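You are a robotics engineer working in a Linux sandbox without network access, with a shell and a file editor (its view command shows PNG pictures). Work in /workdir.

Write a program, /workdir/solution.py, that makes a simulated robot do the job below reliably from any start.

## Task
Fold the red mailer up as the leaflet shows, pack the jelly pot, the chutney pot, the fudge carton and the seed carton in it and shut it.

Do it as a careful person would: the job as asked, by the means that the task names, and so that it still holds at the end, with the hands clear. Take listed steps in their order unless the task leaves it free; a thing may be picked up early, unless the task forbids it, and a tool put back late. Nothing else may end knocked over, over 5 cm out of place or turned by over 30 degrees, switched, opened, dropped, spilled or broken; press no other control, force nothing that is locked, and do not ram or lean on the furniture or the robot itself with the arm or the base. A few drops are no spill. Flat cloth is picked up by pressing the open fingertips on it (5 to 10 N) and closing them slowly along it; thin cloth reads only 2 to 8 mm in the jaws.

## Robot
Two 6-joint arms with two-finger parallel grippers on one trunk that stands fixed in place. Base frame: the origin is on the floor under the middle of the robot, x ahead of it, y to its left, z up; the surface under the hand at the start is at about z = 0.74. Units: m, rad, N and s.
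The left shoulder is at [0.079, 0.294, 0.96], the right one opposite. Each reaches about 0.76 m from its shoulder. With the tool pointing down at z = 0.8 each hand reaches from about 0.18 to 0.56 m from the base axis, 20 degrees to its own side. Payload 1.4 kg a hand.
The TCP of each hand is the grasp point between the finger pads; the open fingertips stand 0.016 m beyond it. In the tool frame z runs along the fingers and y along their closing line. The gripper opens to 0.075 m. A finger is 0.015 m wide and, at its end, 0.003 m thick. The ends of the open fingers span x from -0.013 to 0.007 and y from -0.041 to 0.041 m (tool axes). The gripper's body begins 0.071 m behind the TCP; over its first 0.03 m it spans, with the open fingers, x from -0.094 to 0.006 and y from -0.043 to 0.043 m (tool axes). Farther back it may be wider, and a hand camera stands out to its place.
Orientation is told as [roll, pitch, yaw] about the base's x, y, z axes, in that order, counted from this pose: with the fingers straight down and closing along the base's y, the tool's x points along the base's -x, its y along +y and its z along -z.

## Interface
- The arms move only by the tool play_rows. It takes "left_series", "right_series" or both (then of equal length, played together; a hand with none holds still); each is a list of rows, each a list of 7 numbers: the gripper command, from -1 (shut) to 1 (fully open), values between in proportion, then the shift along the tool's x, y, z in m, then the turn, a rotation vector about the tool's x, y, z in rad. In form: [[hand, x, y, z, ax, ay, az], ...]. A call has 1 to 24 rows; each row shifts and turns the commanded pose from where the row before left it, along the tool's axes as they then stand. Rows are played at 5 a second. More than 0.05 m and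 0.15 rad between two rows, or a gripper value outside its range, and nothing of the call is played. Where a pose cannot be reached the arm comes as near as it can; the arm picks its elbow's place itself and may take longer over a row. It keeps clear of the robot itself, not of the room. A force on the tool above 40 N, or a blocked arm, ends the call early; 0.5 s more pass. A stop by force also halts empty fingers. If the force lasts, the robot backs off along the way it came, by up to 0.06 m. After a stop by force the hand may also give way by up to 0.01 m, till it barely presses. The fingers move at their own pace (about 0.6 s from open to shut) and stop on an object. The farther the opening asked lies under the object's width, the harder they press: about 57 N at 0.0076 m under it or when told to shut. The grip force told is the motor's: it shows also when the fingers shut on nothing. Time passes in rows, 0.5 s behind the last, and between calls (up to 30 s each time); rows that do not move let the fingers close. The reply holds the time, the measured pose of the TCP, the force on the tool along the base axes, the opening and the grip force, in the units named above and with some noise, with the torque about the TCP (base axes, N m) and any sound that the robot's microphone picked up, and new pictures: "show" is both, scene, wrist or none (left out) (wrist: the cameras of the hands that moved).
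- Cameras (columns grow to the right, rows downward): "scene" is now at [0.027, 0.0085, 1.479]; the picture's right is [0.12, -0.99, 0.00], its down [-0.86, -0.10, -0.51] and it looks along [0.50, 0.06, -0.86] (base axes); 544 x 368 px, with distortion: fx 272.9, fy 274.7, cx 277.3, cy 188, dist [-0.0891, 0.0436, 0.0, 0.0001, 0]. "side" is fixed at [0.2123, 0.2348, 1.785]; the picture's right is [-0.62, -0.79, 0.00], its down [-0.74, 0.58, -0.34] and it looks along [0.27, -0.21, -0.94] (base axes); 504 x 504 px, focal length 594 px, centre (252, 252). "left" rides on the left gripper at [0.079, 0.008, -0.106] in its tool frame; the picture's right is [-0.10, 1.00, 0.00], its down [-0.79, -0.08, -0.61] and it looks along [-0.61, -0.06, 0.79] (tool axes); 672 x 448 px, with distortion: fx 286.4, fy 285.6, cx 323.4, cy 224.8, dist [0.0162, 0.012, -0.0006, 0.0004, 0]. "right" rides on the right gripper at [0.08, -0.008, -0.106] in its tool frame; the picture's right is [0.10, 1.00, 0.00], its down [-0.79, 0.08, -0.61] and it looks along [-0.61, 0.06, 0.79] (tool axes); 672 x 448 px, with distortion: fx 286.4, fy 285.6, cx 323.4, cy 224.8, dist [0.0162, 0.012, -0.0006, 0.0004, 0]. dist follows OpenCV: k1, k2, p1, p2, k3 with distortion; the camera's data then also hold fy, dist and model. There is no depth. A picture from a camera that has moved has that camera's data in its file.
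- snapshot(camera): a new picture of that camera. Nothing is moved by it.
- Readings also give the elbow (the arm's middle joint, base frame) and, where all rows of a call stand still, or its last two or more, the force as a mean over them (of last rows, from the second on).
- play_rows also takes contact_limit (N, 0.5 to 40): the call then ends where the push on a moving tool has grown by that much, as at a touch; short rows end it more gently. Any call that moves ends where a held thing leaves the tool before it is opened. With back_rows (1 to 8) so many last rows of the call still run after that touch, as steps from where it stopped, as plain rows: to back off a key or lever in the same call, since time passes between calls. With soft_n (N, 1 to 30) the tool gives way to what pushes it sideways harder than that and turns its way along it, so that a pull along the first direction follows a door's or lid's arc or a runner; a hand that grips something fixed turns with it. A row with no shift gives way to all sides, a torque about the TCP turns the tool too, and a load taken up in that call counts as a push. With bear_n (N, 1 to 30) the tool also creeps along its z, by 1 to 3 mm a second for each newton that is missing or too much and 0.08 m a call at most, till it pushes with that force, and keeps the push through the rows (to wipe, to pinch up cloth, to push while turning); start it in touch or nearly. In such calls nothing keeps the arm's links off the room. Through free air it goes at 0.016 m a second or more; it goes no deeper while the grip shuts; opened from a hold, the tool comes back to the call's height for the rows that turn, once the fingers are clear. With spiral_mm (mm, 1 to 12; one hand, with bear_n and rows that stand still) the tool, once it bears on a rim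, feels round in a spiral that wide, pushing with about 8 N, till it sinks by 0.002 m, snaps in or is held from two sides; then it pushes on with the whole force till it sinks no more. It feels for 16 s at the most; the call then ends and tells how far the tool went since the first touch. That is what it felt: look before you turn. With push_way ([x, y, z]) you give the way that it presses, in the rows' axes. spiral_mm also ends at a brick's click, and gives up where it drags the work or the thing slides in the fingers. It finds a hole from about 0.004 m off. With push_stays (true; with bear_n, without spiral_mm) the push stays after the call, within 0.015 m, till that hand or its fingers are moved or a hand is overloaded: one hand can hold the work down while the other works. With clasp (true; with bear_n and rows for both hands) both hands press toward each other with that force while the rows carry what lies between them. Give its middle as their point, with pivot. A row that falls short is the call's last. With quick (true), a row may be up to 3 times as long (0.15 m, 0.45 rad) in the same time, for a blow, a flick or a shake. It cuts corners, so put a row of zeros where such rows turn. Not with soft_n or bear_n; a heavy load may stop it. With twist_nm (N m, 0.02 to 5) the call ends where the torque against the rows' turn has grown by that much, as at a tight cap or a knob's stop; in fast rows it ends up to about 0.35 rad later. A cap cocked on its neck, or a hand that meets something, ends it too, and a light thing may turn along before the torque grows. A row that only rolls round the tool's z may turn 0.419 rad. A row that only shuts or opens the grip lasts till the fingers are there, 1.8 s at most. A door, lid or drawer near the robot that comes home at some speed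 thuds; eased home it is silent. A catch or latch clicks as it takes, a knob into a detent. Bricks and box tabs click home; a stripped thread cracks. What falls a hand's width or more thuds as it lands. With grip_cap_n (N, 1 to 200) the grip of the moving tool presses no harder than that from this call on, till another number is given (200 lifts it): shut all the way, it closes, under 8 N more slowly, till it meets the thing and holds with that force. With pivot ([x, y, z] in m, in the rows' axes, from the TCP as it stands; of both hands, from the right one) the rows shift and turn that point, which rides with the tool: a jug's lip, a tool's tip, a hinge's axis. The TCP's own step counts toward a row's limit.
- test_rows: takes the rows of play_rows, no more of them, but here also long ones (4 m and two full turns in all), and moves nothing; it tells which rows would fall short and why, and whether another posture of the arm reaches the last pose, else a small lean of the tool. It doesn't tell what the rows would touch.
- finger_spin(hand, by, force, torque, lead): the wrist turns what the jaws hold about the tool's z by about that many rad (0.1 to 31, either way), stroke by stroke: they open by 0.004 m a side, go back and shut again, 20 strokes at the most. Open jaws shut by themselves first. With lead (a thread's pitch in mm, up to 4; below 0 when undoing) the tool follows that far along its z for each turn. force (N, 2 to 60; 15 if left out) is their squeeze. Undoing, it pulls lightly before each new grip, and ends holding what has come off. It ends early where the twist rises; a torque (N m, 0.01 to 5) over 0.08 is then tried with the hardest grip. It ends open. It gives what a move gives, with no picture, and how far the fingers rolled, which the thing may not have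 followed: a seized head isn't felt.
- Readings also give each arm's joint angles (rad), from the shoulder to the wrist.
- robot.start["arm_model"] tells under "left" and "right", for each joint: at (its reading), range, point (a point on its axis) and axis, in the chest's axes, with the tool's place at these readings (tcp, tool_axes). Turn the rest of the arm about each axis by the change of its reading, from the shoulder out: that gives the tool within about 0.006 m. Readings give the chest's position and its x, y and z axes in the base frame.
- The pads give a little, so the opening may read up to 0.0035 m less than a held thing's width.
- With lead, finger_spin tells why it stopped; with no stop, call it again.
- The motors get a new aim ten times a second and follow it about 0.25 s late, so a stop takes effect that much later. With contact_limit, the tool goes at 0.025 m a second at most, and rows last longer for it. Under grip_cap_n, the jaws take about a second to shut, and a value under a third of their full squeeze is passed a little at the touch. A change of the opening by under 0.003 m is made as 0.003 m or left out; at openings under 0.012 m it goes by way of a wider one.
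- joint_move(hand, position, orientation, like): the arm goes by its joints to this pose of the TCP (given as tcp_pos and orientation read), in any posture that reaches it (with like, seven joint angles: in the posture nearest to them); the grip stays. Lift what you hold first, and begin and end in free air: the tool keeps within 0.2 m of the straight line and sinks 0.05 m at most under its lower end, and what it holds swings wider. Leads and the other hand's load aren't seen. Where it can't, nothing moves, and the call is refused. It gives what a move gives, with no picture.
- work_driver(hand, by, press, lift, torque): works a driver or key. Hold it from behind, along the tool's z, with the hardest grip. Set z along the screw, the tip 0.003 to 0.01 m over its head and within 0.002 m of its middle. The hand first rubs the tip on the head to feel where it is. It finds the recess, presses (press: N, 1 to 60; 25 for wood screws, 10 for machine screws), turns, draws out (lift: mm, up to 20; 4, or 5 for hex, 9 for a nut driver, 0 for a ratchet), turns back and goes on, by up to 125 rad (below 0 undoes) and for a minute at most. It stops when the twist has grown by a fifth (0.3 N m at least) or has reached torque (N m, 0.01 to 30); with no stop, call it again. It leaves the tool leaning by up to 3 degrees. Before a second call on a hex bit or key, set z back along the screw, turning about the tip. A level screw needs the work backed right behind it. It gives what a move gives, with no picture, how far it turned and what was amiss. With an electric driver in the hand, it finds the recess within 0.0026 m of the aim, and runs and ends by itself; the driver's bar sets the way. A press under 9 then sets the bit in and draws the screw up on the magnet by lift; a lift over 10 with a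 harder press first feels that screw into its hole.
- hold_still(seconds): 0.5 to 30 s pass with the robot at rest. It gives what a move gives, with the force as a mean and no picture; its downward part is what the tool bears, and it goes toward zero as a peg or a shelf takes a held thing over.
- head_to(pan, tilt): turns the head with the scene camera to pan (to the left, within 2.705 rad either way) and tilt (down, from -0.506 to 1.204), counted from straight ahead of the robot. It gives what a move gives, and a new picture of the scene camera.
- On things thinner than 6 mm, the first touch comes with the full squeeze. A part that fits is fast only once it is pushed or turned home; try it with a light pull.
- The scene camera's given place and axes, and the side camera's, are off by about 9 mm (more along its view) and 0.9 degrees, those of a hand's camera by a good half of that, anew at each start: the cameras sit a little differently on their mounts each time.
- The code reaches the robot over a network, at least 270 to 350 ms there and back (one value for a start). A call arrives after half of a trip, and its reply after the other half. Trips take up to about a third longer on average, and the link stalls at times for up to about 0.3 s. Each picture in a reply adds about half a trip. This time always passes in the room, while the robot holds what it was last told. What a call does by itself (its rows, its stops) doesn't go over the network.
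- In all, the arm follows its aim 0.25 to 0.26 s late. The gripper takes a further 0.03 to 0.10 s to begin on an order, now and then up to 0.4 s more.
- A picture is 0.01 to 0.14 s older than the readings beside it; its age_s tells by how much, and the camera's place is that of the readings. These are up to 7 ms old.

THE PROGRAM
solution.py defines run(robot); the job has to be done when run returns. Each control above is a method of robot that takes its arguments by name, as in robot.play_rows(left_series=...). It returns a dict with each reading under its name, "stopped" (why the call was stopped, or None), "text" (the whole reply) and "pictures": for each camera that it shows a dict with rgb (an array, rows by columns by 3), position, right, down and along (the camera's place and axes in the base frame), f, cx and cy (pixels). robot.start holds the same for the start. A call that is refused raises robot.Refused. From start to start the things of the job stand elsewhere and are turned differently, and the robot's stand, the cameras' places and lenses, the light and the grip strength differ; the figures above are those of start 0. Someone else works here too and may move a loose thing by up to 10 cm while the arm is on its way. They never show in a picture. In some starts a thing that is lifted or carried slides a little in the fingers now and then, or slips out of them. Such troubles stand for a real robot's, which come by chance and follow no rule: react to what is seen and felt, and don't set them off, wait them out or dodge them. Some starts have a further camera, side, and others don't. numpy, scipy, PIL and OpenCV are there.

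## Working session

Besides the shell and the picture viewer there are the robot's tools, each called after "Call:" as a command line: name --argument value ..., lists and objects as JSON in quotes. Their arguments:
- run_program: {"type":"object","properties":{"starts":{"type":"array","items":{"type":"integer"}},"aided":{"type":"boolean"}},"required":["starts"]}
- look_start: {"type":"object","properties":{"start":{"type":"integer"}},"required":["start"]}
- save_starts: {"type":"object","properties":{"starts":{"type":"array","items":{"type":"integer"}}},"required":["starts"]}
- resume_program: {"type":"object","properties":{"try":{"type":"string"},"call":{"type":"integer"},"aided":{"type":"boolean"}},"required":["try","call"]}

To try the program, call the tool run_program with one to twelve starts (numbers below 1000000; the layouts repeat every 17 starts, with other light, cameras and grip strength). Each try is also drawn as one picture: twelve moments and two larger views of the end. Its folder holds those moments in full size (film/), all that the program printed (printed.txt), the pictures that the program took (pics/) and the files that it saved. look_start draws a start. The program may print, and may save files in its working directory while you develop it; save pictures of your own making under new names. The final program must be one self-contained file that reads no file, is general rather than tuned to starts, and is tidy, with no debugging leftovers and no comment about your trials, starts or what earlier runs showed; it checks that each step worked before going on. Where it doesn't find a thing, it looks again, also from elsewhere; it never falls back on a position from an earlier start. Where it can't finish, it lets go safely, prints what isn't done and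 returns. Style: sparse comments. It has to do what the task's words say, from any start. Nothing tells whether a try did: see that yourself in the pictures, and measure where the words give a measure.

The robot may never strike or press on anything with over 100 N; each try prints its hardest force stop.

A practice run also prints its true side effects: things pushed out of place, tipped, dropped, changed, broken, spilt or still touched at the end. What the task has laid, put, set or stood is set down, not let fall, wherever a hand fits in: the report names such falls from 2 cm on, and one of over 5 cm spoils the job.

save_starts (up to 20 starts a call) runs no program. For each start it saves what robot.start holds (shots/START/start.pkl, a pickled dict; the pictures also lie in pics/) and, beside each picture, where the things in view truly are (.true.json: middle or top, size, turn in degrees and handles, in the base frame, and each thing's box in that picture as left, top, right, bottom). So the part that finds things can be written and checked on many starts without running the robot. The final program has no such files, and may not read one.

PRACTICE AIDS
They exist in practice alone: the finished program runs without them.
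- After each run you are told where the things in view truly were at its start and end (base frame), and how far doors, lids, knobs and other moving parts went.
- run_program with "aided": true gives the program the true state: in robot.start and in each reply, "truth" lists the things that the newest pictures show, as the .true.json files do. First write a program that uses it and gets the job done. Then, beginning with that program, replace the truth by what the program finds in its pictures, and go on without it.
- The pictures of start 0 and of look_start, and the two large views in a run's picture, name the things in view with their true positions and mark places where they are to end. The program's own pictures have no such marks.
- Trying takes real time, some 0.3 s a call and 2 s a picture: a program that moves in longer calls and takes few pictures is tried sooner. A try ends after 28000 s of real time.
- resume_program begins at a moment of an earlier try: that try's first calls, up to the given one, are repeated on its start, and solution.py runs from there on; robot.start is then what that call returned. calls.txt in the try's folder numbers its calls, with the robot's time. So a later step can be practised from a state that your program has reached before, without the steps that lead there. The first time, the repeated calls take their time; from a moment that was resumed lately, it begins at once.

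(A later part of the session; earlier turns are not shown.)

View /workdir/tmp/a.png

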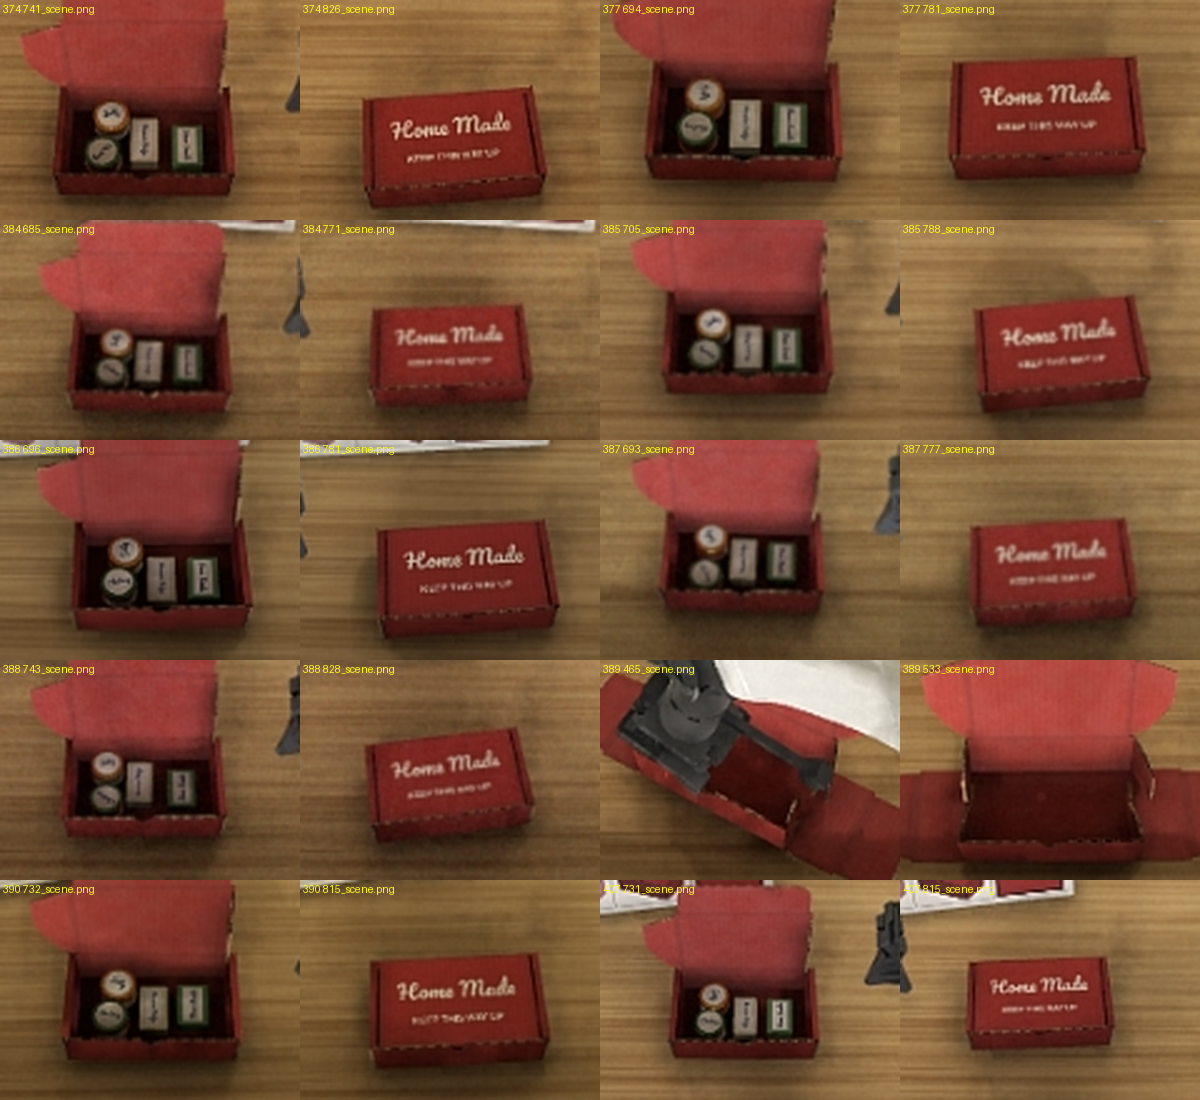

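```bash
cd /workdir && cat src/walls.py
```

```text
def side_of(hand):
    """With the lid away from the robot: the sign of u on this hand's side, and that side's letter."""
    return (-1, 'L') if hand == 'left' else (1, 'R')


def slant(s, lean, forward):
    """Fingers that come from the mailer's side s and from its front, by these angles."""
    return -s * U * np.tan(np.radians(lean)) + V * np.tan(np.radians(forward)) - UP


def from_behind(stroke, angle):
    """A stroke from the last of its stages on that is well short of a flap at this angle."""
    return stroke[max(0, sum(stage[0] < angle - 32 and angle > 30 for stage in stroke) - 1):]


# A stroke at an ear: its angle, and the slant of the fingers there.
BACK_EAR_OUT = ((-25, 48, 0), (5, 48, 0), (30, 48, 10), (60, 48, 25), (80, 48, 40), (95, 48, 45))
BACK_EAR_IN = ((20, 45, 35), (45, 40, 32), (70, 35, 28), (90, 30, 28), (112, 25, 28), (133, 20, 28), (152, 20, 28))
FRONT_EAR = ((-45, 30, 15), (-20, 30, 15), (0, 30, 15), (22, 30, 12), (45, 30, 8), (68, 28, 5),
             (90, 25, 3), (112, 22, 0), (133, 20, 0), (152, 20, 0))
# The stroke at an inner wall: its bend, where along it the finger pushes, how hard, and the hand's tilt, opening and slant.
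ROLL = ((22, .008, 3, 42, .055, 32), (45, .01, 3, 40, .06, 38), (68, .008, 3, 35, .06, 42),
        (90, .003, 3, 30, .058, 42), (112, 0, 4, 18, .049, 40), (135, -.002, 6, 6, .04, 35))

HOME = vec(.405, 0, TABLE)


class Walls(Folding):
    """Turns the ears in and rolls the side walls over them, with the lid away from the robot."""

    def pinch(self, hand, part, tip, along, camera, force=6, gap=.045):
        """Takes hold of an upright part from above and presses the mailer down by it."""
        if self.holds.get(OTHER[hand]) in ('front', 'ear'):
            self.aside(OTHER[hand])
        self.approach(hand, lambda: (*self.pose(tip + UP * .05, along, camera), gap))
        a, at = self.arms, self.pose(tip, along, camera)
        a.move(hand, self.pose(tip + UP * .045, along, camera))
        a.settle(hand)
        a.move(hand, at, step=.02)
        self.holds[hand] = part
        a.move(hand, *[(*at, g) for g in (.012, .012, 0, 0, 0)], self.finger(hand, tip, along, camera, -UP * force))
        say(self, 'pinch', [hand])  #D
        self.check_hold(hand)

    def check_hold(self, hand):
        if not .0008 < self.arms.opening(hand) < .013:
            raise Mishap(f'the {hand} hand has no hold')

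    def hold_front(self, hand):
        s, _ = side_of(hand)
        if self.holds.get(hand) != 'front':
            u, z, lean, gap = (.048, .04, 45, .03) if self.packed else (.055, .027, 33, .045)
            self.pinch(hand, 'front', vec(s * u, -.0605, z), slant(s, lean, 0), s * U, 6.5, gap)
            self.look()

    def hold_ear(self, hand):
        """Takes a back ear and stands the back wall upright by it; a leaning wall's ear would block the side wall."""
        s, letter = side_of(hand)

        def grip(back):
            tip, _ = self.on_panel('bear' + letter, (s * .136, .087, CARD / 2), back=back, **{'bear' + letter: 90})
            return tip, rx(back - 90) @ slant(s, 0, 49), -V

        if self.holds.get(hand) != 'ear':
            self.turn_in(hand, 'bear')
            self.aside(OTHER[hand])
            self.pinch(hand, 'ear', *grip(min(self.box.ang['back'], 82)), force=0)
            self.arms.move(hand, self.finger(hand, *grip(89.3), -UP * 9.5), step=.01, turn=.06)
            say(self, 'ear held', [hand])  #D
            self.look(dict(back=88))
        if self.box.ang['back'] + self.box.ang['lid'] > 84:
            self.lean_lid(OTHER[hand])

    def hold_side(self, hand):
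        if self.holds.get(hand) != 'side':
            self.pinch(hand, 'side', vec(side_of(hand)[0] * .0995, -.01, .032), slant(0, 0, 28), -V, force=8)
            self.look()

    def turn(self):
        """Takes the mailer by its front wall and turns its lid away from the robot."""
        a, hand = self.arms, 'left' if cd(self.box.yaw) > 0 else 'right'
        s, _ = side_of(hand)
        tip, turn, way = vec(0, -.061, .027), (slant(s, 18, 0), s * U), []
        self.aside()
        self.pinch(hand, 'front', tip, *turn, force=0)
        m = self.box
        for f in np.linspace(0, 1, 9):
            self.box = m.moved(*(HOME - m.o)[:2] * f ** 3, f * wrap(-90 - m.yaw, 180))
            way.append(self.pose(tip + UP * .002, *turn))
        try:
            a.move(hand, *way, self.pose(tip, *turn), turn=.08)
        finally:
            closing = a.pose(hand)[1] @ way[0][1].T
            yaw = m.yaw + np.degrees(np.arctan2(closing[1, 0], closing[0, 0]))
            self.box = Mailer((*(a.point(hand) - rz(yaw) @ tip)[:2], TABLE), yaw, m.ang)
        say(self, 'turned', [hand])  #D
        self.aside()

    def face_robot(self, within=.02, **angles):
        def there():
            return np.linalg.norm((self.box.o - HOME)[:2] * (1, .6)) < within and abs(wrap(self.box.yaw + 90, 180)) < 400 * within

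        self.until(there, self.turn, 'the mailer does not come into place', angles)

    def keep_in_place(self, within=.03):
        if not self.holds:
            self.face_robot(within)

    def ear(self, hand, name, camera, stroke, seconds):
        a, (s, _), t = self.arms, side_of(hand), 1 if name[0] == 'b' else -1
        self.keep_in_place()
        self.hold_front(OTHER[hand])
        stages = [(angle, slant(s, lean, forward), camera) for angle, lean, forward in from_behind(stroke, self.box.ang[name])]

        def beside(stage, r, z):
            return self.at_flap(hand, name, (s * (.1 + r), t * (.059 + z)), *stage)

        self.travel(hand, beside(stages[0], .08, .05))
        a.move(hand, beside(stages[0], .075, .025), beside(stages[0], .035, .025))
        a.settle(hand)
        self.bend(hand, name, (s * .135, t * .084), 1.7, stages[1:], seconds)
        last = springing(stages)[0]
        p, R, _ = beside(last, .075, .06)
        a.move(hand, beside(last, .06, .035), (p, R), (p + self.box.R @ vec(s * .035, 0, .01), R), step=.02)

    def turn_in(self, hand, ear):
        s, letter = side_of(hand)
        name = ear + letter
        strokes = dict(bear=[(36, -V, BACK_EAR_OUT, 2), (76, s * U, BACK_EAR_IN, 5)], fear=[(76, s * U, FRONT_EAR, 5)])
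        for least, camera, stroke, seconds in strokes[ear]:
            self.fold(name, least, lambda: self.ear(hand, name, camera, stroke, seconds), {name: .57 * stroke[-1][0]})

    def ears(self):
        self.known['front'] = 88
        self.face_robot(back=77, fearL=-14, fearR=-14)
        for hand in ('right', 'left'):
            self.turn_in(hand, 'bear')
            self.turn_in(hand, 'fear')

    def lean_lid(self, hand):
        """Leans the lid back, out of the way of the side flaps. It pushes near the held ear, or the mailer would swing."""
        a, (s, _), yaw = self.arms, side_of(hand), self.box.yaw

        def at(angle, r=.152):
            u = -s * min(.068, .085 + angle / 300)
            return self.finger(hand, vec(u, .0575 + r * sd(angle), .06 + r * cd(angle)), slant(s, 54, 17), s * U - V / 4)

        self.travel(hand, at(-25, .165))
        a.move(hand, *[at(x) for x in (-12, -5, 8, 23, 38)], step=.02)
        self.wait(3)
        say(self, 'leant')  #D
        a.move(hand, at(20), at(0), at(-25, .165), step=.025)
        self.look(dict(lid=-14))
        swing = abs(wrap(self.box.yaw - yaw, 180))
        if swing > 12:
            self.box.ang['bear' + side_of(OTHER[hand])[1]] = 90 - .57 * swing
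            raise Mishap('the mailer has swung round')
        if self.box.ang['back'] + self.box.ang['lid'] > 87:
            raise Mishap('the lid does not lean back')

    def tipped(self, pose, out, angle):
        """A holding hand's pose with the mailer's side `out` raised by that angle."""
        m = self.box
        turn, pivot = rotv(m.R @ np.cross(out, UP) * np.radians(angle)), m.world(-out * .16)
        return pivot + turn @ (pose[0] - pivot) + UP * .004, turn @ pose[1]

    def bent(self, letter):
        return max(0, self.box.ang['top' + letter] + self.box.ang['inner' + letter])

    def inner_finger(self, hand, tip, tilt, gap, force=0 * U, forward=28):
        return self.pushing(hand, self.pad(side_of(hand)[0] * U, -V, tip, tilt, gap, forward, -1), tip, force)

    def raise_side(self, hand):
        """Stands a side flap up. The holding hand tips the mailer a little, so that a finger gets under the flap."""
        a, holder, (s, letter) = self.arms, OTHER[hand], side_of(hand)
        out, bent = s * U, self.bent(letter)

        def low(u, z=.011):
            return self.inner_finger(hand, out * u + UP * z, 48, 0, forward=10)

        self.travel(hand, low(.25, .04))
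        a.move(hand, low(.245))
        a.settle(hand)
        if self.box.ang['outer' + letter] < 18:
            down, level = a.aim[holder], a.pose(holder)
            a.move(holder, level, *[self.tipped(level, out, 5.5)] * 2, step=.01)
            say(self, 'tipped')  #D
            try:
                a.move(hand, low(.205), step=.012)
            finally:
                a.move(holder, level, down, step=.01)
            say(self, 'down')  #D
            self.look({'outer' + letter: 7})
        a.move(hand, *[self.inner_finger(hand, behind(out, .103, .1 - bent / 4000, x * (1 + bent / 270), .005), 48 - x / 20, x / 90 * .04,
                                         1.3 * (UP * cd(x) - out * sd(x)), 10 + x / 5) for x in range(15, 91, 15)], step=.012)
        self.look({'outer' + letter: 85, **({} if bent > 15 else {'top' + letter: 8, 'inner' + letter: 7})})
        say(self, 'upright', [hand])  #D

    def raise_side_again(self, hand):
        """Stands up a side wall that has sprung open."""
        s, letter = side_of(hand)

        def at(angle, r=.05, force=0.):
            tip = behind(s * U, .103, r, angle, .003)
            pose = self.pad(s * U, -V, tip, min(55, 69 - .45 * angle), OPEN, 10 + angle / 5)
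            return self.pushing(hand, pose, tip, force * (UP * cd(angle) - s * U * sd(angle)))

        start = min(self.box.ang['outer' + letter], 50) - 10
        p, R, gap = at(start)
        self.travel(hand, (p - R[:, 2] * .07, R, gap))
        self.arms.move(hand, *[at(start + f * (90 - start), force=3.5 * f) for f in np.linspace(0, 1, 5)], step=.012)
        self.look({'outer' + letter: 90})
        say(self, 'upright', [hand])  #D

    def roll_side(self, hand):
        """Rolls the inner wall over with one finger, squeezes it against the outer wall and strokes it down. True if the two met."""
        a, (s, letter) = self.arms, side_of(hand)
        out, bent = s * U, self.bent(letter)

        def rolled(bend, v, push, tilt, gap, forward):
            tip = (out * (.103 - .0068 * sd(bend / 2) - .038 * sd(bend) + .003 * cd(bend)) + V * v
                   + UP * (.0597 + .0068 * cd(bend / 2) + .038 * cd(bend) + .003 * sd(bend)))
            return self.inner_finger(hand, tip, tilt, gap, -push * UP * sd(bend) - out * max(push * cd(bend), 3.5 * (bent > 50)), forward)

        def astride(z, tilt, gap, force=0 * U):
            tip = out * .1045 + UP * z
            return self.pushing(hand, self.pad(out, -V, tip, tilt, gap, 28), tip, force)

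        a.move(hand, *[rolled(*stage) for stage in ROLL if stage[0] > min(bent - 25, 80)], step=.008)
        say(self, 'rolled', [hand])  #D
        for down in (3, 6, 9):
            a.move(hand, astride(.024, 0, .032, -UP * down), *[astride(.016, 0, .028, -UP * down)] * 2, step=.006)
            say(self, 'deep', [hand])  #D
            u, _, z = self.box.local(a.point(hand))
            if z < .018 and s * u < .11:
                break
        else:
            raise Mishap('the inner wall does not go down')
        self.holds[hand], clicks = 'side', a.clicks
        squeeze = [astride(.014, tilt, gap) for tilt, gap in ((0, .028), (4, .022), (9, .016), (9, .011), (4, 0), (0, 0))]
        for _ in range(3):
            for pose in squeeze:
                a.move(hand, pose, pose, grip_cap_n=200)
                say(self, f'squeeze {pose[2]}', [hand])  #D
            p, R = a.pose(hand)
            with suppress(Mishap):
                a.move(hand, *[(*loaded(hand, p, R, p, self.box.R @ unit(slant(0, 0, 18)) * 22), 0)] * 3, step=.008, grip_cap_n=10)
            self.wait(2)
            say(self, 'dragged', [hand])  #D
            if a.clicks > clicks or not .005 < a.opening(hand) < .012:
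                break
            squeeze = [(*a.pose(hand), gap) for gap in (0, .014)] + [astride(.022, 0, gap) for gap in (.014, .014, 0, 0)]
        squeezed = .005 < a.opening(hand) < .012
        self.let_go(hand, .075)
        return squeezed

    def seat(self, hand, slips):
        """Presses the tabs home, farther out for each slip off the wall's top. True if the top bore the push."""
        s, _ = side_of(hand)
        self.press(hand, vec(s * (.0915 + .0018 * slips), -.008, .0625), slant(s, 5, 8), s * U, force=21)
        self.wait(1)
        say(self, 'seated', [hand])  #D
        height = self.box.local(self.arms.point(hand))[2]
        self.let_go(hand, .1 - height)
        return height > .05

    def side_wall(self, hand, hold):
        a, (_, letter) = self.arms, side_of(hand)
        clicks, presses, names = a.clicks, [], [panel + letter for panel in ('outer', 'top', 'inner')]
        shut, sprung = dict(zip(names, (90, 82, 98))), dict(zip(names, (58, 38, 66)))

        def stands():
            return a.clicks > clicks or (names[1] in self.known and self.box.ang[names[0]] > 74)

        def locked():
            return stands() and sum(presses) >= (1 if a.clicks > clicks else 2)

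        def roll():
            self.keep_in_place()
            hold(OTHER[hand])
            if not stands():
                if names[1] in self.known:
                    del self.known[names[1]], self.known[names[2]]
                    self.look(sprung)
                lift, least = (self.raise_side, 48) if self.bent(letter) < 60 else (self.raise_side_again, 72)
                lift(hand)
                if self.box.ang[names[0]] < least or abs(self.box.local(a.point(hand))[0]) > .143:
                    raise Mishap('the side flap has not come up')
                squeezed = self.roll_side(hand)
                self.look(shut, sprung)
                if squeezed and self.box.ang[names[0]] > 74:
                    self.known.update(zip(names[1:], (86, 94)))
                say(self, 'let go', [hand])  #D
            if stands():
                self.box.ang.update(shut)
                presses.append(self.seat(hand, presses.count(False)))

        self.until(locked, roll, 'a side wall does not lock', shut, sprung, tries=8)
        self.known.update(zip(names, (89.6, 86, 94)), **dict.fromkeys(('front', 'back', 'fear' + letter, 'bear' + letter), 89.4))

    def side_walls(self):
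        self.side_wall('left', self.hold_ear)
        self.side_wall('right', self.hold_side)
```

```bash
cd /workdir && cat src/job.py src/plan.py
```

```text
OTHER = {'left': 'right', 'right': 'left'}
# The fingertips' x, y toward the hand's side and height; where the fingers come from (0: that side, 90: the robot),
# their tilt, and where the camera points.
ASIDE = (.24, .54, .22, 150, 12, 150)
SURVEY = ((.33, .17, .19, 0, 0, 90), (.42, .2, .17, 20, 15, 0), (.4, .2, .1, 0, 40, 0), (.42, -.02, .11, 10, 45, 0),
          (.38, 0, .1, 20, 15, 10), (.36, .15, .12, 45, 30, 45), (.43, -.03, .12, 70, 35, 70), (.41, .03, .1, 90, 28, 90),
          (.38, .13, .11, 90, 25, 90), (.37, .16, .09, 0, 45, 90), (.44, .14, .1, 10, 25, 60), (.27, .2, .1, 10, 10, 10))


def leaning(out, tilt):
    """The direction of fingers that come from the side `out`, tilted from the vertical."""
    return -out * sd(tilt) - UP * cd(tilt)


def stance(hand, x, y, z, source, tilt, camera):
    out, camera = [vec(-sd(a), SIDE[hand] * cd(a), 0) for a in (source, camera)]
    return tool(vec(x, SIDE[hand] * y, TABLE + z), leaning(out, tilt), camera)


class Job:
    def __init__(self, robot):
        self.robot, self.arms = robot, Arms(robot)
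        self.box, self.table, self.goods, self.packed, self.holds = None, None, {}, {}, {}
        self.known = {'base': 0.}

    def view(self, camera):
        return View(camera, self.robot.snapshot(camera=camera)['pictures'][camera], self.arms)

    def wait(self, seconds):
        self.arms.note(self.robot.hold_still(seconds=seconds))

    def pose(self, tip, along, camera, at=TIP):
        """A hand pose given in the mailer's frame."""
        m = self.box
        return tool(m.world(tip), m.R @ np.asarray(along, float), m.R @ np.asarray(camera, float), at)

    def space(self, hand, gap=None, without=(), load=()):
        a, other = self.arms, OTHER[hand]
        things = {name: good_solid(name, *place) for name, place in self.goods.items()}
        things.update(panel_solids(self.box) if self.box else {})
        solids = [TOP, TRUNK, *NEIGHBOURS] + [solid for name, solid in things.items() if name not in without]
        solids += [leaflet_solid(self.table.foot)] if self.table else []
        solids += arm_solids(other, a.joints(other), a.opening(other)) if other not in without else []
        return Space(hand, a.opening(hand) if gap is None else gap, solids, load)

    def travel(self, hand, pose, **known):
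        """Takes the hand to a pose round all that stands in the way. Its fingers close first, or open last."""
        self.let_go(hand)
        a, carrying = self.arms, 'load' in known
        gap = min(a.gap[hand], pose[2]) if len(pose) > 2 else a.gap[hand]
        corners = self.space(hand, None if carrying else gap, **known).route(a.joints(hand), ik(hand, *pose[:2])[0])
        if corners is None:
            raise Mishap(f'the {hand} hand finds no free way')
        way = [(*p, gap) for p in [a.aim[hand]] * int(gap < a.gap[hand] - .02) + a.swing(hand, *corners)]
        a.move(hand, *way, *[pose] * (3 if len(pose) > 2 and pose[2] > gap + .003 else 1), carrying=carrying)

    def let_go(self, hand, by=.065):
        """Takes a hand off the part of the mailer that it holds, if any."""
        a, part = self.arms, self.holds.pop(hand, None)
        p, R = a.pose(hand)
        if part == 'base':
            a.move(hand, a.raised(hand, .004), a.raised(hand, by), step=.02)
        elif part:
            a.move(hand, (p, R), *[(p, R, .032)] * 2)
            a.move(hand, (p - R[:, 2] * by, R), step=.02, grip_cap_n=200)

    def withdraw(self):
        """Takes the hands back the way they came, the one that has held longest last, and aside."""
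        a = self.arms
        for hand in [hand for hand in SIDE if hand not in self.holds] + list(self.holds)[::-1]:
            with suppress(Mishap):
                if hand in self.holds:
                    self.let_go(hand)
                else:
                    a.move(hand, a.raised(hand, .004), *a.trail[hand][::-1], step=.02)
                a.move(hand, *[a.raised(hand, .01)] * 2, grip_cap_n=200)
                a.align(hand)
        with suppress(Mishap):
            self.aside()

    def until(self, done, act, failure, *guesses, tries=3):
        """Repeats a step till it is seen to be done. Guesses: the hinge angles that it should leave, or else might."""
        for left in range(tries, -1, -1):
            try:
                if done():
                    return
                if left:
                    act()
                    if guesses:
                        self.look(*guesses)
            except Mishap as mishap:
                print(f'Trying again: {mishap}')
                print('   at', ' '.join(f'{f.name}:{f.lineno}' for f in __import__('traceback').extract_tb(mishap.__traceback__)[1:]))  #D
                self.withdraw()
                self.look(*guesses, {})
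        raise Trouble(failure)

    def views(self):
        near = [hand for hand in SIDE if np.linalg.norm(self.arms.point(hand) - self.box.o) < .4]
        return [self.view(camera) for camera in ['scene'] + near]

    def look(self, *guesses):
        """Follows the mailer in new pictures. A half raised lid may tip it backward."""
        m = Mailer(self.box.o, self.box.yaw, {**self.box.ang, **self.known})
        guesses = [{name: a for name, a in g.items() if name not in self.known} for g in guesses or [{}]]
        if not self.holds:
            guesses += [{**g, 'base': 32} for g in guesses if 20 < g.get('back', m.ang['back']) < 42]
        self.box = track(m, self.views(), guesses, self.known)

    def approach(self, hand, pose):
        """Travels to pose(), which goes by the mailer, and makes sure that the mailer has not been moved meanwhile."""
        for _ in range(3):
            before = self.box
            self.travel(hand, pose())
            self.look()
            if np.linalg.norm(self.box.o - before.o) < .012:
                return
            self.aside(hand)
            self.look()
            if np.linalg.norm(self.box.o - before.o) < .008:
                return self.travel(hand, pose())
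        raise Mishap('the mailer does not stay in its place')

    def look_at_blank(self):
        views = self.views()
        for guess in (self.box, find_blank(views[0]) or self.box):
            m = fit(guess, views[:1], dict(x=.04, y=.04, yaw=15), (30, 16, 8, 4))
            m = fit(m, views, dict(x=.01, y=.01, yaw=3))
            print('blank', m.share)  #D
            if m.share > .4:
                self.box = m
                return
        self.aside()
        view = self.overview()
        self.box = fit(self.box, [view], dict(x=.02, y=.02, yaw=4))

    def aside(self, *hands):
        left = list(hands or SIDE)
        for hand in left * 3:
            if hand in left:
                try:
                    self.travel(hand, stance(hand, *ASIDE))
                    left.remove(hand)
                except Mishap:
                    print('no way aside', hand)  #D
                    with suppress(Mishap):
                        self.arms.move(hand, self.arms.raised(hand, .04), step=.015)
        if left:
            raise Mishap(f'the {left[0]} hand cannot get out of the way')

    def overview(self):
        """Finds the flat blank and the table with the head's camera."""
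        for pan, tilt in ((0, 1.), (.3, 1.1), (-.3, .85)):
            self.robot.head_to(pan=pan, tilt=tilt)
            view = self.view('scene')
            blank = find_blank(view)
            if blank:
                self.box, self.table = blank, Table(view)
                return view
        raise Trouble('the flat mailer is not to be seen')

    def calibrate(self):
        """Finds the errors of arms and cameras from many views of the flat blank."""
        self.aside()
        for _ in range(3):
            views, before = [self.overview()], self.box
            for hand in SIDE:
                for place in SURVEY:
                    pose = (*stance(hand, *place), OPEN)
                    if self.space(hand, OPEN).room(pose) > .005:
                        self.travel(hand, pose)
                        views.append(self.view(hand))
                self.aside(hand)
            views.append(self.overview())
            if np.linalg.norm(self.box.o - before.o) > .012 or abs(wrap(self.box.yaw - before.yaw, 180)) > 5:
                continue
            tips = {hand: fingertips([v for v in views if v.name == hand]) for hand in SIDE}
            tips = {hand: px for hand, px in tips.items() if px is not None}
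            self.box = fit(self.box, views, dict(x=.03, y=.03, yaw=4), (48, 32, 20, 12, 6, 3), tips)
            for hand in SIDE:
                self.arms.anew(hand)
            if self.box.share > .45:
                self.table = Table(views[-1])
                return
        raise Trouble('the cameras do not agree on where the mailer is')


# Solids are boxes with rounded edges: middle, axes, half sizes, rounding.
TOP = (vec(.6, 0, TABLE - .1), np.eye(3), vec(.45, .9, .1), 0)
TRUNK = (vec(.03, 0, .885), np.eye(3), vec(.13, .4, .045), .012)
NEIGHBOURS = [(vec(.5, s * .95, TABLE), np.eye(3), vec(.5, .28, .15), 0) for s in (1, -1)]
LINKS = ((2, 3, .045), (3, 4, .04), (4, 6, .036))
LEVER = vec(.42, .42, .36, .25, .2, .12)
MARGIN = .02


def bounds(points, R, rounding=0.):
    low, high = (points @ R).min(0), (points @ R).max(0)
    return R @ (low + high) / 2, R, (high - low) / 2, rounding


def panel_solids(m):
    out = {}
    for name, (R, t) in frames(m.ang).items():
        flat = np.array([(u, v, w) for u, v in PANELS[name][3] for w in (0, CARD)])
        out[name] = bounds(m.world(flat @ R.T + t), m.R @ R)
    return out


def good_solid(name, at, yaw):
    size = vec(*GOODS[name][0])
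    return at + UP * size[2] / 2, rz(yaw), size / 2, 0


def leaflet_solid(foot):
    across = unit(np.r_[foot[1] - foot[0], 0])
    slope = unit(np.cross(across, UP) + UP)
    ends = np.c_[foot, [TABLE, TABLE]] + np.outer((-.02, .02), across)
    return bounds(np.r_[ends, ends + .35 * slope], np.c_[slope, across, np.cross(slope, across)], .004)


def arm_solids(hand, q, gap):
    """An arm as the other one must avoid it; the robot itself keeps the two further apart than they could be."""
    p, R, links = fk(hand, q, True)
    out = [bounds(hull, R, .004 if k < 4 else .018) for k, hull in enumerate(hand_hulls(p, R, gap))]
    for i, j, radius in ((1, 2, .05), *LINKS):
        along = unit(links[j][0] - links[i][0])
        axes = np.c_[along, links[1][1], np.cross(along, links[1][1])]
        out.append(bounds(np.array([links[i][0], links[j][0]]), axes, radius + .018))
    return out


def hand_points(gap):
    out = []
    for hull in hand_hulls(np.zeros(3), np.eye(3), gap):
        grid = hull.reshape(2, 2, 2, 3)
        for axis in range(3):
            ends = np.moveaxis(grid, axis, 0)
            n = int(np.linalg.norm(ends[1] - ends[0], axis=-1).max() / .027) + 2
            grid = np.moveaxis(np.linspace(ends[0], ends[1], n), 0, axis)
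        out.append(grid.reshape(-1, 3))
    return np.vstack(out)


class Space:
    """The room that a hand has among solids; load: points of what it holds, in the tool's frame."""

    def __init__(self, hand, gap, solids, load=()):
        self.hand, self.points = hand, np.vstack([hand_points(gap), *load])
        self.radii = np.r_[np.full(len(self.points), .002), np.repeat([r for *_, r in LINKS], 6)]
        self.middle, self.axes, self.half, self.rounding = map(np.array, zip(*solids))

    def gaps(self, Q):
        """The distance from each solid, for each set of joint angles."""
        p, R, links = fk(self.hand, Q, True)
        arm = [np.linspace(links[i][0], links[j][0], 6, axis=1) for i, j, _ in LINKS]
        pts = np.concatenate([p[:, None] + self.points @ R.transpose(0, 2, 1), *arm], 1).astype(np.float32)
        out = []
        for middle, axes, half in zip(self.middle, self.axes, self.half):
            beyond = np.maximum(np.abs((pts - middle) @ axes) - half, 0)
            out.append((np.sqrt(np.einsum('...i,...i', beyond, beyond)) - self.radii).min(1))
        return np.array(out).T - self.rounding

    def room(self, *poses):
        """The least room, in m, that the hand has at these poses; a joint's end counts too."""
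        Q, free = zip(*[ik(self.hand, *pose[:2]) for pose in poses])
        return min(self.gaps(np.array(Q)).min(), .2 * (min(free) - .02))

    def route(self, q0, q1):
        """The corners of a short free way in joint space, or None. Near its ends it may pass closer."""
        hand, ends, rng = self.hand, np.array([q0, q1]), np.random.default_rng(0)
        tight, tips = self.gaps(ends), fk(hand, ends)[0]
        tight = np.minimum(.7 * tight, tight - .001)

        def between(a, b, step):
            return np.linspace(a, b, int(np.linalg.norm((b - a) * LEVER) / step) + 2)[1:]

        def toward(a, b):
            """The free part of the straight way from a to b, and whether that is all of it."""
            Q = between(a, b, .012)
            gone = np.linalg.norm(fk(hand, Q)[0][:, None] - tips, axis=2)
            free = (self.gaps(Q) > np.minimum((tight + .25 * gone[..., None]).min(1), MARGIN)).all(1)
            return (Q, True) if free.all() else (Q[:max(0, free.argmin() - 1)], False)

        def grow(tree, target):
            way = min(tree, key=lambda way: np.linalg.norm((way[-1] - target) * LEVER))
            Q, there = toward(way[-1], target)
            tree += [way + [q] for q in Q[::-1][::5][::-1]]
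            return there

        def shortened(way):
            out, left = way[:1], [q for a, b in zip(way, way[1:]) for q in between(a, b, .04)]
            while left:
                k = next((k for k in range(len(left) - 1, 0, -1) if toward(out[-1], left[k])[1]), 0)
                out, left = out + [left[k]], left[k + 1:]
            return out

        if toward(q0, q1)[1]:
            return [q1]
        trees = [[q0]], [[q1]]
        backs = [(k, *ik(hand, p + way * d, R)) for d in (.05, .11, .18) for k, (p, R) in enumerate(zip(*fk(hand, ends)))
                 for way in (UP, -R[:, 2], vec(0, SIDE[hand], .3))]
        spread = np.linspace(.05, .2, 300)[:, None] * (1, .7, .7, .7, .7, .4) / LEVER
        Q = q0 + (q1 - q0) * rng.uniform(0, 1, (300, 1)) + rng.normal(0, spread)
        Q = np.clip(Q, np.maximum(Q_LO + .06, (-9, -9, .55, -9, -9, -9)), Q_HI - .06)
        for k, target in [(k, q) for k, q, room in backs if room > .03] + [(i % 2, q) for i, q in enumerate(Q)]:
            grow(trees[k], target)
            if grow(trees[1 - k], trees[k][-1][-1]):
                return shortened(shortened(trees[0][-1] + trees[1][-1][-2::-1])[::-1])[-2::-1]
        return None
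```

```bash
cd /workdir && cat tmp/st.py; ls tries 2>/dev/null | tail -3; ls; D=$(ls -d */101_start389 2>/dev/null || ls -d 101_start389); echo $D; cat $D/printed.txt; sed -n 395,470p $D/calls.txt | cut -c1-150
```

```text
import os
os.environ['SRC']='kin model track scene motion plan job goods drag fold walls pack lid'
exec(open('/workdir/dev.py').read())
def say(*a,**k): pass
def unplain(v):
    if isinstance(v, tuple) and v and isinstance(v[0], str) and v[0] in ('Mailer', 'Table'):
        o = object.__new__(globals()[v[0]]); o.__dict__.update(v[1]); return o
    return v
_logs={}
def job_at(run,n,cls=None):
    if run not in _logs: _logs.clear(); _logs[run]=load(run)
    e=[e for e in _logs[run] if e['n']==n][-1]; d=e['state']
    for c in OFF: OFF[c][:]=d['off'][c]
    j=(cls or LAST)(types.SimpleNamespace(start=e['r']))
    j.arms.aim,j.arms.sent,j.arms.lead,j.arms.gap=d['arms']
    for k,v in d['job'].items(): setattr(j,k,unplain(v))
    j.T=d['T']
    return j
LAST=[globals()[n] for n in ('Folding','Walls','Packing','Closing') if n in globals()][-1]
__pycache__
cal.py
cal2.py
dev.py
exp
final_069.py
final_092.py
final_094.py
final_098.py
final_101.py
geo.py
lg
mark
marks
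mk.sh
mk2.sh
mkfinal.sh
mont.py
pics
rect.py
runs
shots
solution.py
src
src_v1
src_v2a
src_v2b
src_v3a
src_v3b
src_v3c
src_v3d
src_v3e
src_v3f
src_v3g
src_v3h
src_v3i
src_v3j
src_v3k
src_v3l
start0
t1.py
t2.py
t3.py
tips.py
tmp
runs/101_start389
Trying again: the lid does not lean back
Trying again: the right hand finds no free way
Trying again: the right hand finds no free way
Trying again: the right hand finds no free way
Trying again: the right hand finds no free way
Trying again: the right hand finds no free way
Trying again: the right hand finds no free way
Trying again: the right hand finds no free way
Stopped: a side wall does not lock. Not done: fold the side walls; pack the goods; fold the wings and the tuck flap; shut the lid.
395 720.9 s play_rows
396 725.9 s play_rows
397 726.2 s snapshot
398 726.7 s snapshot
399 728.0 s play_rows
400 729.2 s play_rows
401 730.7 s play_rows
402 732.9 s play_rows
403 735.4 s play_rows
404 735.7 s snapshot
405 736.2 s snapshot
406 742.8 s play_rows
407 744.2 s play_rows
408 747.2 s play_rows
409 751.0 s hold_still
410 753.6 s play_rows
411 754.0 s snapshot
412 754.4 s snapshot
413 754.9 s snapshot
414 760.3 s play_rows
415 761.5 s play_rows
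416 763.7 s play_rows
417 765.4 s play_rows
418 766.6 s play_rows
419 772.6 s play_rows
420 774.0 s play_rows
421 784.7 s play_rows
422 794.9 s play_rows
423 803.4 s play_rows
424 803.6 s snapshot
425 835.2 s play_rows
426 836.6 s play_rows
427 846.0 s play_rows
428 850.1 s play_rows
429 850.4 s snapshot
430 850.8 s snapshot
431 852.2 s play_rows
432 853.4 s play_rows
433 854.8 s play_rows
434 857.2 s play_rows
435 860.2 s play_rows
436 861.7 s play_rows
437 863.3 s play_rows
438 864.9 s play_rows
439 871.4 s play_rows
440 873.6 s play_rows
441 873.9 s snapshot
442 875.7 s play_rows
443 884.8 s play_rows
444 886.0 s play_rows
445 887.2 s play_rows
446 888.5 s play_rows
447 889.9 s play_rows
448 891.3 s play_rows
449 891.6 s snapshot
450 893.9 s play_rows
451 903.0 s play_rows
452 904.2 s play_rows
453 905.4 s play_rows
454 906.6 s play_rows
455 908.0 s play_rows
456 909.5 s play_rows
457 909.8 s snapshot
458 912.0 s play_rows
459 920.9 s play_rows
460 922.1 s play_rows
461 923.4 s play_rows
462 924.6 s play_rows
463 926.0 s play_rows
464 927.4 s play_rows
465 927.7 s snapshot
466 930.0 s play_rows
467 938.0 s play_rows
468 939.2 s play_rows
469 940.4 s play_rows
470 941.6 s play_rows
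```

```bash
cd /workdir && cat src/debug.py src/main.py; cat exp/y4.py; cat src/model.py
```

```text
import time, pickle, os, traceback, glob
np.set_printoptions(precision=3, suppress=True, linewidth=200)
STD = ('t:', 'left_', 'right_', 'chest', 'head', 'left joints', 'right joints', 'stops so far')
TRUE_NAME = {'front': 'front wall', 'back': 'back wall', 'lid': 'lid', 'tuck': 'tuck flap'}
for _n, _s in (('R', 'right'), ('L', 'left')):
    for _a, _b in (('fear', 'front ear'), ('bear', 'back ear'), ('outer', 'outer wall'), ('top', 'wall top'), ('inner', 'inner wall'), ('wing', 'lid wing')):
        TRUE_NAME[_a + _n] = _s + ' ' + _b
_print, AGAIN, SPY = print, [], []


def print(*a, show=False):
    """Details go to log.txt; only headlines to the reply."""
    with open('log.txt', 'a') as f: _print(*a, file=f)
    if show: _print(*a)
    if str(a[0]).startswith('Trying'): AGAIN.append(SPY[0].n)


def _plain(v):
    if isinstance(v, (Mailer, Table)): return (type(v).__name__, v.__dict__)
    return v


class Spy:
    """Wraps the robot: logs replies and keeps the truth."""
    def __init__(s, robot):
        s._r = robot; s.start = robot.start; s.Refused = robot.Refused; s.T = {}; s.n = 0; s.t = 0; s.job = None; s.told = {}; s.gauge = (np.eye(3), np.zeros(3), 0); s.fresh = set(); s.wrong = []
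        s.note(robot.start, 'start'); SPY.append(s)
    def note(s, r, name):
        for t in r.get('truth') or []: s.T[t['name']] = t; s.fresh.add(t['name'])
        s.t = r.get('t', s.t)
        r = dict(r); r['text'] = r.get('text', '')[:400] if r.get('stopped') else ''; r.pop('arm_model', None)
        with open('log.pkl', 'ab') as f: pickle.dump(dict(n=s.n, call=name, r=r), f)
        if s.job: s.keep()
    def keep(s, **more):
        a = s.job.arms; keep = {k: _plain(v) for k, v in s.job.__dict__.items() if k not in ('robot', 'arms')}
        d = dict(t=s.t, n=s.n, arms=(a.aim, a.sent, a.lead, a.gap), trail=a.trail, clicks=a.clicks, T=s.T, job=keep, off=OFF, gauge=s.gauge, **more)
        with open('state.pkl', 'ab') as f: pickle.dump(d, f)
        if 'mark' in more:
            with open(f"mark_{s.t:.1f}.pkl", 'wb') as f: pickle.dump({**d, 'tcp': [a.now[h + '_tcp_pos'] for h in SIDE]}, f)
    def __getattr__(s, name):
        f = getattr(s._r, name)
        def g(**kw):
            r = f(**kw); s.n += 1; s.note(r, name)
            if name in ('play_rows', 'hold_still'):
                extra = [l[:150] for l in r['text'].split('\n') if l and not l.startswith(STD)]
                if extra: print(f'  >>#{s.n}', extra)
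            return r
        return g
    def ang(s):
        return {k: s.T['red mailer ' + v]['now'] for k, v in TRUE_NAME.items() if 'red mailer ' + v in s.T}
    def true(s, p): return s.gauge[0] @ np.asarray(p, float) + s.gauge[1]
    def mailer(s):
        t = s.T['red mailer']; yaw = t['yaw'] + s.gauge[2]; tilt = t['tilt'] if t['tilt'] > 6 else 0
        o = s.true(vec(*t['centre'][:2], TABLE)) - rz(yaw) @ V * .059 * (1 - cd(tilt))
        return Mailer(o, yaw, {**s.ang(), 'base': tilt})
    def set_gauge(s, m):
        if 'red mailer' in s.T:
            t = s.T['red mailer']; d = wrap(m.yaw - t['yaw'], 180); s.gauge = (rz(d), m.o - rz(d) @ vec(*t['centre'][:2], TABLE), d)
    def angles(s):
        new = {k: a for k, a in s.ang().items() if abs(a - s.told.get(k, 0)) > 1.4}; s.told.update(new)
        return ' '.join(f"{k}={a:.0f}" for k, a in new.items())


def say(job, tag='', hands=SIDE, at=TIP, show=False):
    s, a, m = job.robot, job.arms, job.box
    o = f'#{s.n} {tag} '
    for h in hands:
        o += f"{h[0]}{np.round(m.local(a.point(h, at)) * 1e3).astype(int)} F{np.round(m.R.T @ a.push(h), 1)} g{a.opening(h) * 1e3:.0f} "
    if 'red mailer' in s.T:
        t = s.T['red mailer']
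        o += f"| M{np.round(m.local(s.true(t['centre'])) * 1e3).astype(int)} y{wrap(t['yaw'] + s.gauge[2] - m.yaw, 180):.0f} t{t['tilt']} | {s.angles()}"
    print(o, show=show)


def begin(cls, robot):
    """When resumed: takes up the state that the earlier try had at that moment."""
    j = cls(Spy(robot)); j.robot.job = j; t = robot.start['t']
    if t > .3:
        names = [f for dt in (0, .1, -.1) for pat in ('marks/*', 'runs/*/mark') for f in sorted(glob.glob(f'/workdir/{pat}_{t + dt:.1f}.pkl'))[::-1]]
        ds = [pickle.load(open(f, 'rb')) for f in names]
        d = next(d for d in ds if np.abs(np.array(d['tcp']) - [robot.start[h + '_tcp_pos'] for h in SIDE]).max() < .002)
        j.arms.trail, j.arms.clicks = d['trail'], d['clicks']
        j.arms.aim, j.arms.sent, j.arms.lead, j.arms.gap = d['arms']; j.robot.T = {**d['T'], **j.robot.T}; j.robot.gauge = d['gauge']; j.robot.n = d['n']; j.resumed = d['mark']
        for c in OFF: OFF[c][:] = d['off'][c]
        for k, v in d['job'].items():
            if isinstance(v, tuple) and v and isinstance(v[0], str) and v[0] in ('Mailer', 'Table'):
                o = object.__new__(globals()[v[0]]); o.__dict__.update(v[1]); v = o
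            if k != 'resumed': setattr(j, k, v)
        if d.get('synthetic'):
            j.arms = Arms(j.robot); j.box = j.robot.mailer()
        j.robot.angles()
    return j


def stages(j, steps, upto=None):
    """Runs (name, function) steps, from the resumed one on; marks a moment to resume at before each."""
    names = [n for n, _ in steps]; t0 = time.time(); heads = []
    try:
        for name, f in steps[names.index(j.resumed) if getattr(j, 'resumed', None) else 0:]:
            j.wait(.5); j.robot.keep(mark=name); heads.append(f'{name}@{j.robot.n}'); print('==', heads[-1])
            f()
            if name == upto: break
    except Exception as e:
        print(traceback.format_exc()); heads.append(f'FAILED #{j.robot.n} {e!r}')
    print(' '.join(heads), f'| again {AGAIN} wrong {j.robot.wrong} t {j.robot.t:.0f} real {time.time() - t0:.0f}', ' '.join(f'{k}={a:.0f}' for k, a in j.robot.ang().items() if abs(a) > 2), show=True)


class Truthful:
    """Runs the tracker, logs its errors and, with FALLBACK, replaces what is badly wrong by the truth."""
    def look(s, *guesses):
        prior = s.box; r = s.robot; r.fresh = set(); t0 = time.process_time()
        super().look(*guesses)
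        free, *others = guesses or [{}]
        if 'red mailer' not in r.T:
            r.keep(look=free, others=others, truth=_plain(s.box), prior=_plain(prior), fresh=set())
            print(f"  look#{r.n} share {s.box.share:.2f}", s.box.o[:2], f'{s.box.yaw:.1f}', ' '.join(f'{k}={a:.0f}' for k, a in s.box.ang.items() if abs(a - prior.ang[k]) > 3)); return
        T, m = r.mailer(), s.box
        fresh = {k for k, v in TRUE_NAME.items() if 'red mailer ' + v in r.fresh} | {'base'}
        r.keep(look=free, others=others, truth=_plain(T), prior=_plain(prior), fresh=fresh)
        d, y = T.local(m.o) * 1e3, wrap(m.yaw - T.yaw, 180)
        bad = {k: m.ang[k] - T.ang[k] for k in fresh if abs(m.ang[k] - T.ang[k]) > 6}
        wrong = [k for k, e in bad.items() if abs(e) > 16 and k[:3] not in ('top', 'inn')]; lost = np.abs(d).max() > 7 or abs(y) > 4
        print(f"  look#{r.n} d[{d[0]:.0f} {d[1]:.0f}] y{y:.1f} sh{m.share:.2f} {time.process_time() - t0:.0f}s", ' '.join(f'{k}={T.ang[k]:.0f}{e:+.0f}' for k, e in bad.items()), 'WRONG' * bool(wrong or lost))
        if wrong or lost:
            r.wrong.append(r.n)
            if FALLBACK: s.box = Mailer(*((T.o, T.yaw) if lost else (m.o, m.yaw)), {**m.ang, **{k: T.ang[k] for k in (fresh if lost else bad)}})
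FALLBACK = True


def run(robot):
    job = Closing(robot)
    steps = [('find the mailer', job.calibrate), ('move the goods out of the way', job.make_room),
             ('bring the blank into place', job.drag), ('raise the front and back walls', job.end_walls),
             ('turn the ears in', job.ears), ('fold the side walls', job.side_walls), ('pack the goods', job.pack_all),
             ('fold the wings and the tuck flap', job.fold_lid_flaps), ('shut the lid', job.shut_lid)]
    for k, (_, step) in enumerate(steps):
        try:
            step()
        except Exception as trouble:
            with suppress(Exception):
                job.withdraw()
            print(f'Stopped: {trouble}. Not done: ' + '; '.join(what for what, _ in steps[k:]) + '.')
            return
    print('The mailer is folded, packed and shut.')


class T(Truthful, Closing): pass
UPTO = None
FALLBACK = False
def run(robot):
    j = begin(T, robot); L, R = 'left', 'right'
    def cal(): j.calibrate(); j.robot.set_gauge(j.box)
    stages(j, [('cal', cal), ('room', j.make_room), ('drag', j.drag), ('ends', j.end_walls), ('ears', j.ears),
               ('sideL', lambda: j.side_wall(L, j.hold_ear)), ('sideR', lambda: j.side_wall(R, j.hold_side)),
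               ('pack', j.pack_all), ('flaps', j.fold_lid_flaps), ('shut', j.shut_lid), ('end', lambda: 0)], UPTO)


# The mailer. Its frame: u to the right, v toward the lid, w up from the table.
CARD = .003


def _mirror(half):
    return half + [(-u, v) for u, v in reversed(half)]


def _panels():
    notch = [(10.5 * np.sin(a), -116.5 + 10.5 * np.cos(a)) for a in np.radians([15, 45, 70, 90])]
    corner = [(62 + 25 * np.cos(a), 259.5 + 25 * np.sin(a)) for a in np.radians([0, 22, 45, 68, 90])]
    ear = [(100, 62.5), (149, 62.5), (154, 66), (154, 99.5), (128.5, 113.5), (100, 115.5)]
    out = {'base': (None, (0, 59), (-1, 0), _mirror([(103, -59), (103, 59)])),
           'front': ('base', (0, -59), (-1, 0), _mirror(notch + [(100, -116.5), (100, -59)])),
           'back': ('base', (0, 59), (1, 0), _mirror([(100, 59), (100, 117.2)])),
           'lid': ('back', (0, 117.2), (1, 0), _mirror([(92, 117.2), (92, 232)])),
           'tuck': ('lid', (0, 232), (1, 0), _mirror([(87, 232)] + corner))}
    for s, n in ((1, 'R'), (-1, 'L')):
        for name, parent, at, poly in (
                ('fear', 'front', 100, [(u, -v) for u, v in ear]),
                ('bear', 'back', 100, ear),
                ('outer', 'base', 103, [(103, -60.5), (161.2, -60.5), (161.2, 60.5), (103, 60.5)]),
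                ('top', 'outer' + n, 161.2, [(161.2, -56.5), (168, -56.5), (168, 56.5), (161.2, 56.5)]),
                ('inner', 'top' + n, 168, [(168, -56), (222.5, -53.5), (222.5, 53.5), (168, 56)]),
                ('wing', 'lid', 92, [(92, 119.5), (102, 123), (112, 131), (122, 142), (133, 157), (140, 170),
                                     (140, 208), (92, 225)])):
            out[name + n] = (parent, (s * at, 0), (0, -s), [(s * u, v) for u, v in poly])
    table = {}
    for name, (parent, at, axis, poly) in out.items():
        poly = np.array(poly, float) / 1000
        if cv2.contourArea(poly.astype(np.float32), True) < 0:
            poly = poly[::-1]
        table[name] = (parent, vec(at[0] / 1000, at[1] / 1000, CARD / 2), vec(*axis, 0), poly)
    return table


PANELS = _panels()
NAMES = list(PANELS)
SLOTS = [np.array([(s * .093, t * .019), (s * .098, t * .019), (s * .098, t * .043), (s * .093, t * .043)])
         for s in (1, -1) for t in (1, -1)]


def frames(ang):
    """Each panel's turn and shift from the flat blank, for hinge angles in degrees; the base can tip backward."""
    out = {}
    for name, (parent, at, axis, _) in PANELS.items():
        R, t = out.get(parent, (np.eye(3), np.zeros(3)))
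        J = rotv(axis * np.radians(ang.get(name, 0.)))
        out[name] = (R @ J, t + R @ (at - J @ at))
    return out


def inside(poly, pts):
    a, b = poly, np.roll(poly, -1, 0)
    x, y = pts[:, :1], pts[:, 1:2]
    cross = ((a[:, 1] > y) != (b[:, 1] > y)) & (
        x < a[:, 0] + (y - a[:, 1]) * (b[:, 0] - a[:, 0]) / (b[:, 1] - a[:, 1] + 1e-12))
    return cross.sum(1) % 2 == 1


def _edges(step=.004):
    """Points on the panels' edges: panel, the panel whose hinge it is (0 at a cut), place, outward normal."""
    rows = []
    loops = [(k, PANELS[n][3], 1) for k, n in enumerate(NAMES)]
    loops += [(0, p if cv2.contourArea(p.astype(np.float32), True) > 0 else p[::-1], -1) for p in SLOTS]
    for k, poly, sign in loops:
        for a, b in zip(poly, np.roll(poly, -1, 0)):
            size = np.linalg.norm(b - a)
            n = max(1, int(size / step))
            out = sign * vec(b[1] - a[1], a[0] - b[0]) / size
            for p in a + np.outer((np.arange(n) + .5) / n, b - a):
                across = [max(k, i) for i, name in enumerate(NAMES) if i != k and inside(PANELS[name][3], (p + .0007 * out)[None])[0]]
                if not (abs(p[0]) > .22 and .017 < abs(p[1]) < .045):
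                    rows.append((k, max(across, default=0), *p, 0, *out, 0))
    rows = np.array(rows)
    return rows[:, 0].astype(int), rows[:, 1].astype(int), rows[:, 2:5], rows[:, 5:]


EDGE_PANEL, EDGE_HINGE, EDGE_AT, EDGE_OUT = _edges()


def carried_by(hinges):
    """Which panels turn with these hinges."""
    out = {}
    for name, (parent, *_) in PANELS.items():
        out[name] = name in hinges or out.get(parent, False)
    return np.array(list(out.values()))


def first_hit(F, eye, pts, own):
    """How far along the line from the eye to each point (1: at it) another panel than its own is met."""
    hit = np.full(len(pts), np.inf)
    for k, name in enumerate(NAMES):
        R, t = F[name]
        e, P = R.T @ (eye - t), (pts - t) @ R
        f = (np.clip(e[2], .0002, CARD - .0002) - e[2]) / (P[:, 2] - e[2] + 1e-12)
        at, poly = e[:2] + f[:, None] * (P[:, :2] - e[:2]), PANELS[name][3]
        near = np.flatnonzero((f > 0) & (f < hit) & (own != k) & (at > poly.min(0)).all(1) & (at < poly.max(0)).all(1))
        if len(near):
            near = near[inside(poly, at[near])]
            hit[near] = f[near]
    return hit


class Mailer:
    def __init__(self, o, yaw, ang=None):
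        self.o, self.yaw, self.ang = np.array(o, float), float(yaw), {**dict.fromkeys(NAMES, 0.), **(ang or {})}
        self.R = rz(self.yaw)

    def moved(self, x=0., y=0., yaw=0., **hinges):
        return Mailer(self.o + (x, y, 0), self.yaw + yaw, {k: a + hinges.get(k, 0.) for k, a in self.ang.items()})

    def world(self, pts):
        return self.o + np.asarray(pts, float) @ self.R.T

    def local(self, pts):
        return (np.asarray(pts, float) - self.o) @ self.R


def folded(F, panel, flat):
    """Where points of the flat blank are, each on its panel."""
    R, t = np.array([F[n][0] for n in NAMES]), np.array([F[n][1] for n in NAMES])
    return np.einsum('nij,nj->ni', R[panel], flat) + t[panel]
```

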